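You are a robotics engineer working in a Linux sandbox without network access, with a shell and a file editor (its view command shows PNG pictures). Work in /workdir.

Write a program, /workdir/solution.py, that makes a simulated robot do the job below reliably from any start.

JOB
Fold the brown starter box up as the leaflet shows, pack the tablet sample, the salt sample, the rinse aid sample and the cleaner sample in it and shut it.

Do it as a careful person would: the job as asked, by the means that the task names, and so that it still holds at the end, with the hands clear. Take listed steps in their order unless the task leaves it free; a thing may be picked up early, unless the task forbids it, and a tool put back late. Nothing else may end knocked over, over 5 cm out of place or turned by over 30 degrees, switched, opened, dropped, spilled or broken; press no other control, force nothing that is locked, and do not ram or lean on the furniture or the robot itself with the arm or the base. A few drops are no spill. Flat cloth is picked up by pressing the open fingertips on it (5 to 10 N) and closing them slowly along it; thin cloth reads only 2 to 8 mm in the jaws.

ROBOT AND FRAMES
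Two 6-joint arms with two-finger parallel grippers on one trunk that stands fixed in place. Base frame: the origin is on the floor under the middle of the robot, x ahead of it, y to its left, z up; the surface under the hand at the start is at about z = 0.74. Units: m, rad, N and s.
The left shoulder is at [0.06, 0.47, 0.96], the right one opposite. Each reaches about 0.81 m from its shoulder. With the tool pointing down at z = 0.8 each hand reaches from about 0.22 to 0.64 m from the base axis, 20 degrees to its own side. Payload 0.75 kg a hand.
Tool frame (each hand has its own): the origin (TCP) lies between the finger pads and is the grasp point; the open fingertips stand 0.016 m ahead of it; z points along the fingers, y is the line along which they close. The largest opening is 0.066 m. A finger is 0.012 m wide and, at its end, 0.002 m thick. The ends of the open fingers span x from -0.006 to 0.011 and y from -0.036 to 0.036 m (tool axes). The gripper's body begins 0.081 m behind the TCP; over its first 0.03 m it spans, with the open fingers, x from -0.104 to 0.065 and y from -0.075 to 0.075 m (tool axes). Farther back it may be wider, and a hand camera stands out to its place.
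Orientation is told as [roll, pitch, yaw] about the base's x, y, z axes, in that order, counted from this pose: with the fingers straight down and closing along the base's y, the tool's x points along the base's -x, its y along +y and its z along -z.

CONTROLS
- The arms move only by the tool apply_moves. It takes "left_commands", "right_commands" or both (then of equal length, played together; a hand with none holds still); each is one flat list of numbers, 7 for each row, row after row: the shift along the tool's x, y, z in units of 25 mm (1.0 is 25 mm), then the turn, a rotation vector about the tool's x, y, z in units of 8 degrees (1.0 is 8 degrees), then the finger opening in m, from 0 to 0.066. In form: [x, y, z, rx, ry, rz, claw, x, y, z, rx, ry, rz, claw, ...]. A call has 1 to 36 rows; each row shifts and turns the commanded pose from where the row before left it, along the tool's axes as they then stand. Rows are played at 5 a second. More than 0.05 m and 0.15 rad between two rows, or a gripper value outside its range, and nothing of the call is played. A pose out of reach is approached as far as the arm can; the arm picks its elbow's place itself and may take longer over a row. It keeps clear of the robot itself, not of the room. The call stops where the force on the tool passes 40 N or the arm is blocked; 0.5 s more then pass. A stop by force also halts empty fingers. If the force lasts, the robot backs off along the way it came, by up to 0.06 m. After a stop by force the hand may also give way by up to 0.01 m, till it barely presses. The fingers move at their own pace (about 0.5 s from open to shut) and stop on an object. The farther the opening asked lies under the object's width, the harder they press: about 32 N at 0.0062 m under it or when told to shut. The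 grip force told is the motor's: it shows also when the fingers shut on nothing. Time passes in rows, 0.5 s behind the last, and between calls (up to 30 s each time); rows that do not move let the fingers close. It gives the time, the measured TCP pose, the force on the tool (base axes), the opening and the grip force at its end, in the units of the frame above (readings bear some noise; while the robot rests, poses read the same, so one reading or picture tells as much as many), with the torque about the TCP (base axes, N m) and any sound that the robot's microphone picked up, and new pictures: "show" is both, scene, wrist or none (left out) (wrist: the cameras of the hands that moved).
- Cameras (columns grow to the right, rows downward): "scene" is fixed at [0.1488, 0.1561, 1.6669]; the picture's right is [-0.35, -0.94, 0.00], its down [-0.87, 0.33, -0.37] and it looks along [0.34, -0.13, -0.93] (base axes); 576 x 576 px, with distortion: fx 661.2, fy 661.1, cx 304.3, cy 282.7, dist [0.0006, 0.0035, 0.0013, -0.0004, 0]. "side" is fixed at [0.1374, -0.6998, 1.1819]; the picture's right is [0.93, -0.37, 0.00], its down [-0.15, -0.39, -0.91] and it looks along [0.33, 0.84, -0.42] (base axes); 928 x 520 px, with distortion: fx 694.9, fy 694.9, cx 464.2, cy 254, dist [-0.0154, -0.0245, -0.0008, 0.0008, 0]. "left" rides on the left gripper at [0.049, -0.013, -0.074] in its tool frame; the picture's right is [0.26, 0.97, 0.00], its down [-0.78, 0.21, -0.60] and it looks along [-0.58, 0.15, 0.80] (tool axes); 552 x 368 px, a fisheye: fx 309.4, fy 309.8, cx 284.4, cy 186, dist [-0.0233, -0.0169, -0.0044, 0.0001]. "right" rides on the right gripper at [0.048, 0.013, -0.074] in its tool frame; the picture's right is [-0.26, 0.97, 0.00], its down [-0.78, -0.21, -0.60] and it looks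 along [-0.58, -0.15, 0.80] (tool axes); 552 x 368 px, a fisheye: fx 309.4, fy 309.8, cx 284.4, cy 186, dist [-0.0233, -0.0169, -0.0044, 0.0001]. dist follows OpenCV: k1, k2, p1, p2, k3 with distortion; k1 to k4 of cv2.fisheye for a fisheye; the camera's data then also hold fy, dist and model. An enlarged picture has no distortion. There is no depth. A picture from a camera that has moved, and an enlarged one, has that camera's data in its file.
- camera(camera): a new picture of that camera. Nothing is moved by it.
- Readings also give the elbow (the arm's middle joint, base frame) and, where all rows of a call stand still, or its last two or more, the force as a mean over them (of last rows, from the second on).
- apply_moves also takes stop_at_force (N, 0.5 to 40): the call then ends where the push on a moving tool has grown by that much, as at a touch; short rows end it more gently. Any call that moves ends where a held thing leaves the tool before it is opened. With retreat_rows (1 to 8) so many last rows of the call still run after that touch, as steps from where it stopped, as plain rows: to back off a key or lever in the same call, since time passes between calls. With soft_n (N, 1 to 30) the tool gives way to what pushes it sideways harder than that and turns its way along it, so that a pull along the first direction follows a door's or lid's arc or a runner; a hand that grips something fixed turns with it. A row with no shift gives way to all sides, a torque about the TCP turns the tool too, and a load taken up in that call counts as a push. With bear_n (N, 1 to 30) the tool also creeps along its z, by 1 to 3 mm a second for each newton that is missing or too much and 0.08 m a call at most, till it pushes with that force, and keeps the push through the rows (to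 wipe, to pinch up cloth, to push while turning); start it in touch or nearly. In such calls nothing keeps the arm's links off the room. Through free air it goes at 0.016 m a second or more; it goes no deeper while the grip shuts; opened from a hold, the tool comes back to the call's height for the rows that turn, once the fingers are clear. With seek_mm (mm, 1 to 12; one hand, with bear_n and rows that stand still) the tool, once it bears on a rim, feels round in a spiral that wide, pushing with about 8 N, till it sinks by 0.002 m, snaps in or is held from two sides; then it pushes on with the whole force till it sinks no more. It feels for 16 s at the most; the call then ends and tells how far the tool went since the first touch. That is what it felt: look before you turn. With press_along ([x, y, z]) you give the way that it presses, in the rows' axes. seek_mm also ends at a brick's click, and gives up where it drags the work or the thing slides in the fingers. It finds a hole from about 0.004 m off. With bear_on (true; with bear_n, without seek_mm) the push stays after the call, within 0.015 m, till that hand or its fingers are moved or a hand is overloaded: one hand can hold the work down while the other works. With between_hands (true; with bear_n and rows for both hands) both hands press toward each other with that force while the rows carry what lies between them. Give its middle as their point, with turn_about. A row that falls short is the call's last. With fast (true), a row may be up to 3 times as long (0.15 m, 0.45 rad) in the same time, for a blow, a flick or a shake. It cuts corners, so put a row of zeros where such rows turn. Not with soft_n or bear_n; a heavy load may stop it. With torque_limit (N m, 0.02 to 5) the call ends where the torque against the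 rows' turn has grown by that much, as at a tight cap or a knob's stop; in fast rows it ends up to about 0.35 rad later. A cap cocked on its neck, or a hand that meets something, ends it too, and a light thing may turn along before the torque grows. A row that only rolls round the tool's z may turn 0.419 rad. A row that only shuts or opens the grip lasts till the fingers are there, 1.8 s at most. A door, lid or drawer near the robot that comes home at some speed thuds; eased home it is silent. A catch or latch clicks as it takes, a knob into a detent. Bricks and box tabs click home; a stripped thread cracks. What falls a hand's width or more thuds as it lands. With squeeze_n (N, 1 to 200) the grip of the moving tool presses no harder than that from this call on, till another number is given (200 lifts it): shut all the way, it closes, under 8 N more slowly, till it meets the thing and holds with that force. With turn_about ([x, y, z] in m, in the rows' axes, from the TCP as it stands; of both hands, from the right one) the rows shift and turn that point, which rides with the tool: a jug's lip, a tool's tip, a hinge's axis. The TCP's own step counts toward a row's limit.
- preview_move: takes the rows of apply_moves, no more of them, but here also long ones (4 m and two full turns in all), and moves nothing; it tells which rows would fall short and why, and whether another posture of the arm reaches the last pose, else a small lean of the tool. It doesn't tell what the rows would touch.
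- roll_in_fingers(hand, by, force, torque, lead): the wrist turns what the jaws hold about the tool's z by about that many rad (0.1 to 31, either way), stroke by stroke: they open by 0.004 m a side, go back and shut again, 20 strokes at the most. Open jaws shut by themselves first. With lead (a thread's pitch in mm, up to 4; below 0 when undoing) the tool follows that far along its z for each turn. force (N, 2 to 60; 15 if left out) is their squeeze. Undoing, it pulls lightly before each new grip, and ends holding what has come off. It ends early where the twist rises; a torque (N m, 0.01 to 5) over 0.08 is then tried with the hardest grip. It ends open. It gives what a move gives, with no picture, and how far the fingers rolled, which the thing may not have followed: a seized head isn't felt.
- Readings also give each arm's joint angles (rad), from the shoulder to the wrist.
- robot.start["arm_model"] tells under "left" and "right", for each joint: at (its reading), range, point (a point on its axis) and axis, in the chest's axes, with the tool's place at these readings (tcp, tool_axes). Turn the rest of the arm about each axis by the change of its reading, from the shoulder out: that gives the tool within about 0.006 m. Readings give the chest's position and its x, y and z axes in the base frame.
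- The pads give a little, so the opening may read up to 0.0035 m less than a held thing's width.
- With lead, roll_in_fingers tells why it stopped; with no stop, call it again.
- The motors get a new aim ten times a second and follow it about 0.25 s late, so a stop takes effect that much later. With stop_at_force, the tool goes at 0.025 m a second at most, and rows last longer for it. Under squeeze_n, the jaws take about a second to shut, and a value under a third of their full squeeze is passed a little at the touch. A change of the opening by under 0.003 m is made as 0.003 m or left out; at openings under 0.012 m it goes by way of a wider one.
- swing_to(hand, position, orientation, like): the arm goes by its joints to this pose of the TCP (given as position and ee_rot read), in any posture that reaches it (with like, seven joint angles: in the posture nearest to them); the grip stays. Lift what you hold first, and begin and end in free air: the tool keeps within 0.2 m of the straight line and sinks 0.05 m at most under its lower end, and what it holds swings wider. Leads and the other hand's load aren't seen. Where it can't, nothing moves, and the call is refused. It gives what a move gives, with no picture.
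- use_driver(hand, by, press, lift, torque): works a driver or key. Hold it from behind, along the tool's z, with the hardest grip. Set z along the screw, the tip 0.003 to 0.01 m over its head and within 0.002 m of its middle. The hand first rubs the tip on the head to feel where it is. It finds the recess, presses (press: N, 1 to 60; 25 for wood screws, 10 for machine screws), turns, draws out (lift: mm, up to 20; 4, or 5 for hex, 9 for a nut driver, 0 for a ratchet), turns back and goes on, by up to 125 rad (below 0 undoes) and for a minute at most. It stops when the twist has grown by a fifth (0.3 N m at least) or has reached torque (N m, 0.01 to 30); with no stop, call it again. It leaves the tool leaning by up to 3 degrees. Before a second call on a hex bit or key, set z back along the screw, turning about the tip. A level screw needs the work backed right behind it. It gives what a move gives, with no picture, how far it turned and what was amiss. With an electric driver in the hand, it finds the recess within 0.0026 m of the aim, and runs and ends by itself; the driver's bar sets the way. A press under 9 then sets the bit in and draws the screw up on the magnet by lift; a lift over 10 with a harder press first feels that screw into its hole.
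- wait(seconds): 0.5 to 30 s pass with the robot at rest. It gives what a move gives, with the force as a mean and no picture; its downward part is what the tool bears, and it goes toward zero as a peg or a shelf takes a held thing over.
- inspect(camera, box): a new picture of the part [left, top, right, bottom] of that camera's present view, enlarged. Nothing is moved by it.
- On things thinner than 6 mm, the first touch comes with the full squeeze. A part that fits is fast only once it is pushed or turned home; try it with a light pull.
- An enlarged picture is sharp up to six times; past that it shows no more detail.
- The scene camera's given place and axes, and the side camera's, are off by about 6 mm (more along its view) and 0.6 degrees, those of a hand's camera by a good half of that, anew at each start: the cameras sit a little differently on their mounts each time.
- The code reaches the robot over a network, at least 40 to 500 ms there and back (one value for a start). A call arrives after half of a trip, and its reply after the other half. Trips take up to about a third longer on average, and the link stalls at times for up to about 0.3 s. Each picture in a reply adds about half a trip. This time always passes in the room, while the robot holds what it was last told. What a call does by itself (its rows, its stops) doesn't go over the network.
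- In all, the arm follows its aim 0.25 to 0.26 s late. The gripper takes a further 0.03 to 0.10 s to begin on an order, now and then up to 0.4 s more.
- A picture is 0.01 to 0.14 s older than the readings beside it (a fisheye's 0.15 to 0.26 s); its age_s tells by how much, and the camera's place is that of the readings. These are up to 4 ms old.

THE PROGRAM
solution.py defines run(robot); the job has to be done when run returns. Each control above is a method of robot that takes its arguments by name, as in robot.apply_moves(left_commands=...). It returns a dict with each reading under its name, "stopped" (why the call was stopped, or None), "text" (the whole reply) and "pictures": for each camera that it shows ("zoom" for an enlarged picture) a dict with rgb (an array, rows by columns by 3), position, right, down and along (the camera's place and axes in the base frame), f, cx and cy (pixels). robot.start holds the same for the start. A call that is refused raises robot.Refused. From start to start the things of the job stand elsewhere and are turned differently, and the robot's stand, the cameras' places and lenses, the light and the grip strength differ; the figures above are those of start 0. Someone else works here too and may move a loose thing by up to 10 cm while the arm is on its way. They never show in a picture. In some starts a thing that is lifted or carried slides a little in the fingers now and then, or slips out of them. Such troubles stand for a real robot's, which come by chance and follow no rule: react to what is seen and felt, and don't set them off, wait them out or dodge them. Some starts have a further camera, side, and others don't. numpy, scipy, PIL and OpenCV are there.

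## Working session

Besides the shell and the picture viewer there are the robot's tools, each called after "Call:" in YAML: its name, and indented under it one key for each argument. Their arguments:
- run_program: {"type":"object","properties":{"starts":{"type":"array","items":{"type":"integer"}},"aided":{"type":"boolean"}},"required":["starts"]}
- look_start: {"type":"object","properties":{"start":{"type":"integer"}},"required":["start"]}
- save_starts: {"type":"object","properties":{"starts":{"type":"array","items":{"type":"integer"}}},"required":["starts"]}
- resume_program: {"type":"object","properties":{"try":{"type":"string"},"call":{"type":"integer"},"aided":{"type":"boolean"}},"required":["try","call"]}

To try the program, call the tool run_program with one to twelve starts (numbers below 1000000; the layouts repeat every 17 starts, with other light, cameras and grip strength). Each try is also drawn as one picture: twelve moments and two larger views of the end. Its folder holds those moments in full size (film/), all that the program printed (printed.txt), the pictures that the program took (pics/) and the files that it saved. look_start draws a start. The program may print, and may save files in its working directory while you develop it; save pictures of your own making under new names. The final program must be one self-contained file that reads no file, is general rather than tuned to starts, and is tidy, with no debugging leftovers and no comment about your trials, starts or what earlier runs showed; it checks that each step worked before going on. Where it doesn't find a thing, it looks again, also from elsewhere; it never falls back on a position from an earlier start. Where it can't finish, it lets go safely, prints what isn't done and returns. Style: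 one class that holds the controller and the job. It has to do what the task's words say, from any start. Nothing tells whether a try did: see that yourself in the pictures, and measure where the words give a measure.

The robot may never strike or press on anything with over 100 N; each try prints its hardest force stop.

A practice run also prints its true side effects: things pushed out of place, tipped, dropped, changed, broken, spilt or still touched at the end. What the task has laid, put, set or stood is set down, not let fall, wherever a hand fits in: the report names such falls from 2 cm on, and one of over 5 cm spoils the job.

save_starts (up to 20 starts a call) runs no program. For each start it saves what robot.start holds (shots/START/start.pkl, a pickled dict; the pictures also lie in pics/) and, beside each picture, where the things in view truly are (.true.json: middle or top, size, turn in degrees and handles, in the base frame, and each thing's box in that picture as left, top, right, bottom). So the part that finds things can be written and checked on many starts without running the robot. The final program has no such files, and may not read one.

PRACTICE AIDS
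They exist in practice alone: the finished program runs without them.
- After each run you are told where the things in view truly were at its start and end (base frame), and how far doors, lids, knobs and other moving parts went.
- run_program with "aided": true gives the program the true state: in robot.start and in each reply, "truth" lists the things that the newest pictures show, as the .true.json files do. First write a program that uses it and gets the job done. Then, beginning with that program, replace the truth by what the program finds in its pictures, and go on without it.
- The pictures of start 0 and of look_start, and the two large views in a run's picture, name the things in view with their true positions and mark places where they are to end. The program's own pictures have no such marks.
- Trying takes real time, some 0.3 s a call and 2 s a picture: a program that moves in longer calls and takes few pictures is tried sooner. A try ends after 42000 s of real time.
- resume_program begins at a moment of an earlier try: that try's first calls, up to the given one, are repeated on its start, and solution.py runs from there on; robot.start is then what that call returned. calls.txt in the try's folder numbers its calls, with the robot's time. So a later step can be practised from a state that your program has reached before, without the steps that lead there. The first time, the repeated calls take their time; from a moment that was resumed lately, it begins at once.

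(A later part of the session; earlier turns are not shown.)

```bash
cd /workdir && python3 dev/brief.py 10 | sed 's/STOP(left) //g' | cut -c180-760; grep -A3 -B2 'passed its limit' runs/125_start1024/log.txt runs/125_start1028/log.txt | cut -c1-260; tail -qn1 runs/125_*/log.txt
```

```text
:front48 click 21ROLL:front90,top80,inner99,side+89,side-91 22d 23T:wing+18 24F:wing+91 25d 26T:wing-16 27F:wing-104 28d 29T:flap15 30F:flap64 31pull:rin(l36r23) 32P:rin 33P:cle 34pull:tab(l34[0,0,10,0]r20) 35P:tab 36P:sal choice right cost 0 lacks [0. 0. 0. 0.] at [ 86. 170.  17.] z [ 0.03 -0.17 -0.98] q [ 52.  29. 108.  13.  36.  choice left cost 26 lacks [0. 0. 4. 0.] at [-49.  36.  24.] z [ 0.05  0.64 -0.77] q [-39.  49.  77. -53.  42.  [ 86. 165.  36.] lag [ 1. -1.  2.] x [0.4 0.4 1.9] w3 F [  1   3 -12] q [ 53  29 104   7  44 -40] {'back': 9} [ 86. 156.  53.] lag [ 1. 
ront47 19ROLL:front50,top63,inner41,side+88,side-87 ERR(top+6) click 20ROLL:front90,top80,inner99 21d 22T:wing+18 23F:wing+90 24d 25T:wing-15 26F:wing-95 27d 28T:flap18 29F:flap62 30P:rin 31P:cle 32P:tab 33pull:sal(l33[0,0,10,0]) 34P:sal choice right cost 0 lacks [0. 0. 0. 0.] at [ 87. 170.  17.] z [ 0.   -0.17 -0.98] q [ 52.  29. 109.  11.  35.  choice left cost 24 lacks [0. 0. 0. 0.] at [-30.  -7.  21.] z [ 0.  0. -1.] q [-49.  52.  62.   0.  66. -60.] [ 87. 165.  36.] lag [ 1. -1.  2.] x [0.4 0.4 1.9] w2 F [  2   5 -14] q [ 54  28 105   6  42 -40] {'back': 10} [ 87. 156. 
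front17,top11 18F:front47 ERR(top+4) 19ROLL:top55,inner45,side+89,side-86 ERR(inner+5ear-+15) click 20ROLL:front90,top80,inner99,side-90 21d 22T:wing+18 23F:wing+91 24d 25T:wing-16 26F:wing-102 27d 28T:flap18 29F:flap65 30pull:rin(l48r21) 31P:rin 32P:cle(r34[0,0,11,0]l17) 33P:cle 34P:tab PRINT packing the salt sample: the salt sample is no longer where it was 35P:sal(l24[0,0,5,0]l33[0,0,10,0]) 36P:sal choice right cost 0 lacks [0. 0. 0. 0.] at [ 87. 170.  17.] z [ 0.02 -0.17 -0.98] q [ 52.  30. 106.  12.  37.  choice left cost 26 lacks [0. 0. 1. 0.] at [-30.  -7.  21.] z [ 0
ry:front16,top13 17F:front47 click 18ROLL:front89,top80,inner99,side+88,side-90 19d 20T:wing+17 21F:wing+93 22d 23T:wing-15 24F:wing-104 25d 26T:flap19 27F:flap61 28P:rin 29P:cle(r27[0,0,6,0]l18) 30P:cle PRINT packing the tablet sample: the tablet sample is no longer where it was 31pull:tab(l36[0,0,9,0]l32[0,0,9,0]) 32P:tab 33P:sal(r19[0,0,2,0]) choice right cost 0 lacks [0. 0. 0. 0.] at [ 86. 170.  17.] z [ 0.05 -0.17 -0.98] q [ 51.  30. 107.  14.  38.  choice left cost 26 lacks [0. 0. 4. 0.] at [-46.  37.  24.] z [-0.1   0.64 -0.77] q [-42.  45.  87. -60.  27.  [ 86. 165. 
t90,top78,inner100,side+89,side-93 ERR(inner-4ear++6ear-+5) click 19ROLL 20d 21T:wing+18 22F:wing+90 23d 24T:wing-15 25F:wing-103 26d 27T:flap19 28F:flap64 29pull:rin(r70r70r72r16) 30P:rin 31P:cle 32P:tab 33pull:sal(l33[0,0,10,0]l15) 34P:sal choice right cost 0 lacks [0. 0. 0. 0.] at [ 87. 170.  17.] z [ 0.   -0.17 -0.98] q [ 52.  29. 109.  11.  35.  choice left cost 21 lacks [0. 0. 0. 0.] at [-32.  -6.  23.] z [-0.08  0.42 -0.91] q [-43.  40.  89. -27.  33.  [ 87. 165.  36.] lag [ 1. -0.  2.] x [0.5 0.6 1.8] w2 F [  3   6 -14] q [ 54  28 105   5  42 -40] {'lid': -2} [ 87. 1
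9E:ear-76 10E:rear-81 11d 12E:ear+77 13E:rear+77(r17) 14pry:top5 ERR(top-6) 15pry:front18,top12 16F:front45 click 17ROLL:front89,top80,inner99,side+89,side-91 18d 19T:wing+18 20F:wing+90 21d 22T:wing-16 23F:wing-104 24d 25T:flap18 26F:flap63 27P:rin 28pull:cle(l19r21) 29P:cle 30P:tab 31pull:sal(l27[0,0,4,0]l31[0,0,9,0]l18) 32P:sal choice right cost 0 lacks [0. 0. 0. 0.] at [ 87. 170.  17.] z [-0.   -0.17 -0.98] q [ 53.  30. 108.  10.  35.  choice left cost 27 lacks [0. 0. 5. 0.] at [-47.  38.  24.] z [-0.12  0.63 -0.77] q [-42.  45.  87. -59.  28.  [ 87. 165.  36.] lag [ 0. 
:top6 19pry:front17,top12 20F:front47 click 21ROLL:front90,top80,inner99,side+90,side-89 22d 23T:wing-18 24F:wing-90 25d 26T:wing+16 27F:wing+104 28d 29T:flap18(r45) 30F:flap63 31d 32P:rin 33P:cle 34P:cle 35P:tab(l17[0,0,7,0]) 36pull:sal(r37) 37P:sal(l21[0,0,7,0]) choice left cost 0 lacks [0. 0. 0. 0.] at [-87. 170.  17.] z [-0.01 -0.17 -0.98] q [-57.  29. 109.  -9.  34.   choice right cost 21 lacks [0. 0. 1. 0.] at [47. 33. 24.] z [-0.02  0.57 -0.82] q [ 41.  46.  81.  46.  41. -8 [-87. 165.  36.] lag [-0. -2.  3.] x [-0.2  0.3  2. ] w2 F [  2  -4 -14] q [-58  28 105  -5  4
top80,inner99,side+95,side-90 ERR(side++5) 17d 18T:wing+17 19F:wing+93 20d 21T:wing-17 22F:wing-104 23d 24T:flap18 25F:flap62 26P:rin 27P:cle 28pull:tab(l33[0,0,10,0]) 29P:tab 30P:sal choice right cost 0 lacks [0. 0. 0. 0.] at [ 86. 170.  17.] z [ 0.06 -0.17 -0.98] q [ 51.  30. 108.  15.  38.  choice left cost 23 lacks [0. 0. 2. 0.] at [-49.  33.  24.] z [ 0.06  0.57 -0.82] q [-41.  48.  77. -44.  42.  [ 86. 165.  36.] lag [ 1. -0.  3.] x [0.4 0.6 1.8] w2 F [  2   5 -12] q [ 53  29 103   9  45 -43] {'back': 10} [ 86. 156.  53.] lag [ 2. -1.  2.] x [0.5 0.6 1.9] w3 F [-6 -6 -
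ce on the tool passed its limit 12E:rear+79 13d 14pry:front7,top6 15F:front49 click 16ROLL:front90,top80,inner99,side+89,side-91 17d 18T:wing+17 19F:wing+92 20d 21T:wing-15 22F:wing-104 23d 24T:flap18 25F:flap64 26pull:rin(l37r23) 27P:rin(l22) 28P:cle 29pull:tab(l33[0,0,9,0]r21) 30P:tab 31P:sal choice right cost 0 lacks [0. 0. 0. 0.] at [ 86. 170.  17.] z [ 0.05 -0.17 -0.98] q [ 51.  30. 108.  14.  37.  choice left cost 26 lacks [0. 0. 4. 0.] at [-47.  38.  24.] z [-0.11  0.63 -0.77] q [-42.  45.  87. -59.  28.  [ 86. 165.  36.] lag [ 1. -1.  2.] x [0.4 0.4 1.9] w3 F [  2   
9[0,5,0,0]) 16d 17pry ERR(top-4) 18pry:front16,top9 19F:front48 click 20ROLL:front90,top80,inner99,side+89,side-90 21d 22T:wing+18 23F:wing+92 24d 25T:wing-15 26F:wing-104 27d 28T:flap18 29F:flap64 30pull:rin(l37r23) 31P:rin(l25[0,0,1,0]) 32P:cle 33pull:tab(l33[0,0,10,0]r21) 34P:tab 35P:sal choice right cost 0 lacks [0. 0. 0. 0.] at [ 86. 170.  17.] z [ 0.04 -0.17 -0.98] q [ 52.  30. 107.  13.  37.  choice left cost 26 lacks [0. 0. 4. 0.] at [-46.  38.  24.] z [-0.11  0.63 -0.77] q [-42.  45.  87. -60.  28.  [ 86. 165.  36.] lag [-0. -1.  2.] x [0.3 0.5 1.9] w2 F [  1   4 -1
runs/125_start1024/log.txt- 3 c141 t221 drag |  =>  @426,35,178   
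runs/125_start1024/log.txt- 4 c182 t289 fold_over side+ | held side+147 ear+-27 rear+-27 => side+90 ear+-30 rear+-30    
runs/125_start1024/log.txt:   STOP call 196 stopped in row 2 (right hand): the force on the tool passed its limit at 40
runs/125_start1024/log.txt-   PRINT raising the side walls: stopped in row 2 (right hand): the force on the tool passed its li
runs/125_start1024/log.txt- 5 c204 t326 drag |  =>  @361,36,180   
runs/125_start1024/log.txt- 6 c247 t393 tilt_box side- | held side+88 side-38 top side-38 back11 wing-5 => side-14    
--
runs/125_start1028/log.txt-   STOP call 375 stopped in row 8 (left hand): the held thing left the tool; the commanded p
runs/125_start1028/log.txt-11 c396 t796 fold_ear ear+ | held ear+132 side+88 rear+-19 => ear+77 @410,11,-181 d[-6, 4, -1]  
runs/125_start1028/log.txt:   STOP call 415 stopped in row 8 (left hand): the force on the tool passed its limit at 40 
runs/125_start1028/log.txt:   PRINT turning the ears in: stopped in row 8 (left hand): the force on the tool passed its limit 
runs/125_start1028/log.txt-12 c434 t879 fold_ear rear+ | held rear+135 side+81 ear+76 => side+76 rear+79    
runs/125_start1028/log.txt-13 c454 t918 drag |  =>  @392,10,-180   
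runs/125_start1028/log.txt-14 c486 t985 pry | top inner14 top15 front24 => front7 top6    
DONE
DONE
DONE
DONE
DONE
DONE
DONE
DONE
DONE
DONE
```

```bash
cd /workdir && export OMP_NUM_THREADS=1 OPENBLAS_NUM_THREADS=1 && python3 dev/final.py && python3 -m py_compile solution.py && wc solution.py && grep -n "note_\|truth\|open(\|imwrite\|pickle" solution.py | head -20; ls runs | tail -5
```

```text
unused: ['numpy']
2061 lines; longest 128 ; over 130: 0
  2061  14220 117015 solution.py
125_start1024
125_start1025
125_start1026
125_start1028
125_start1045
```

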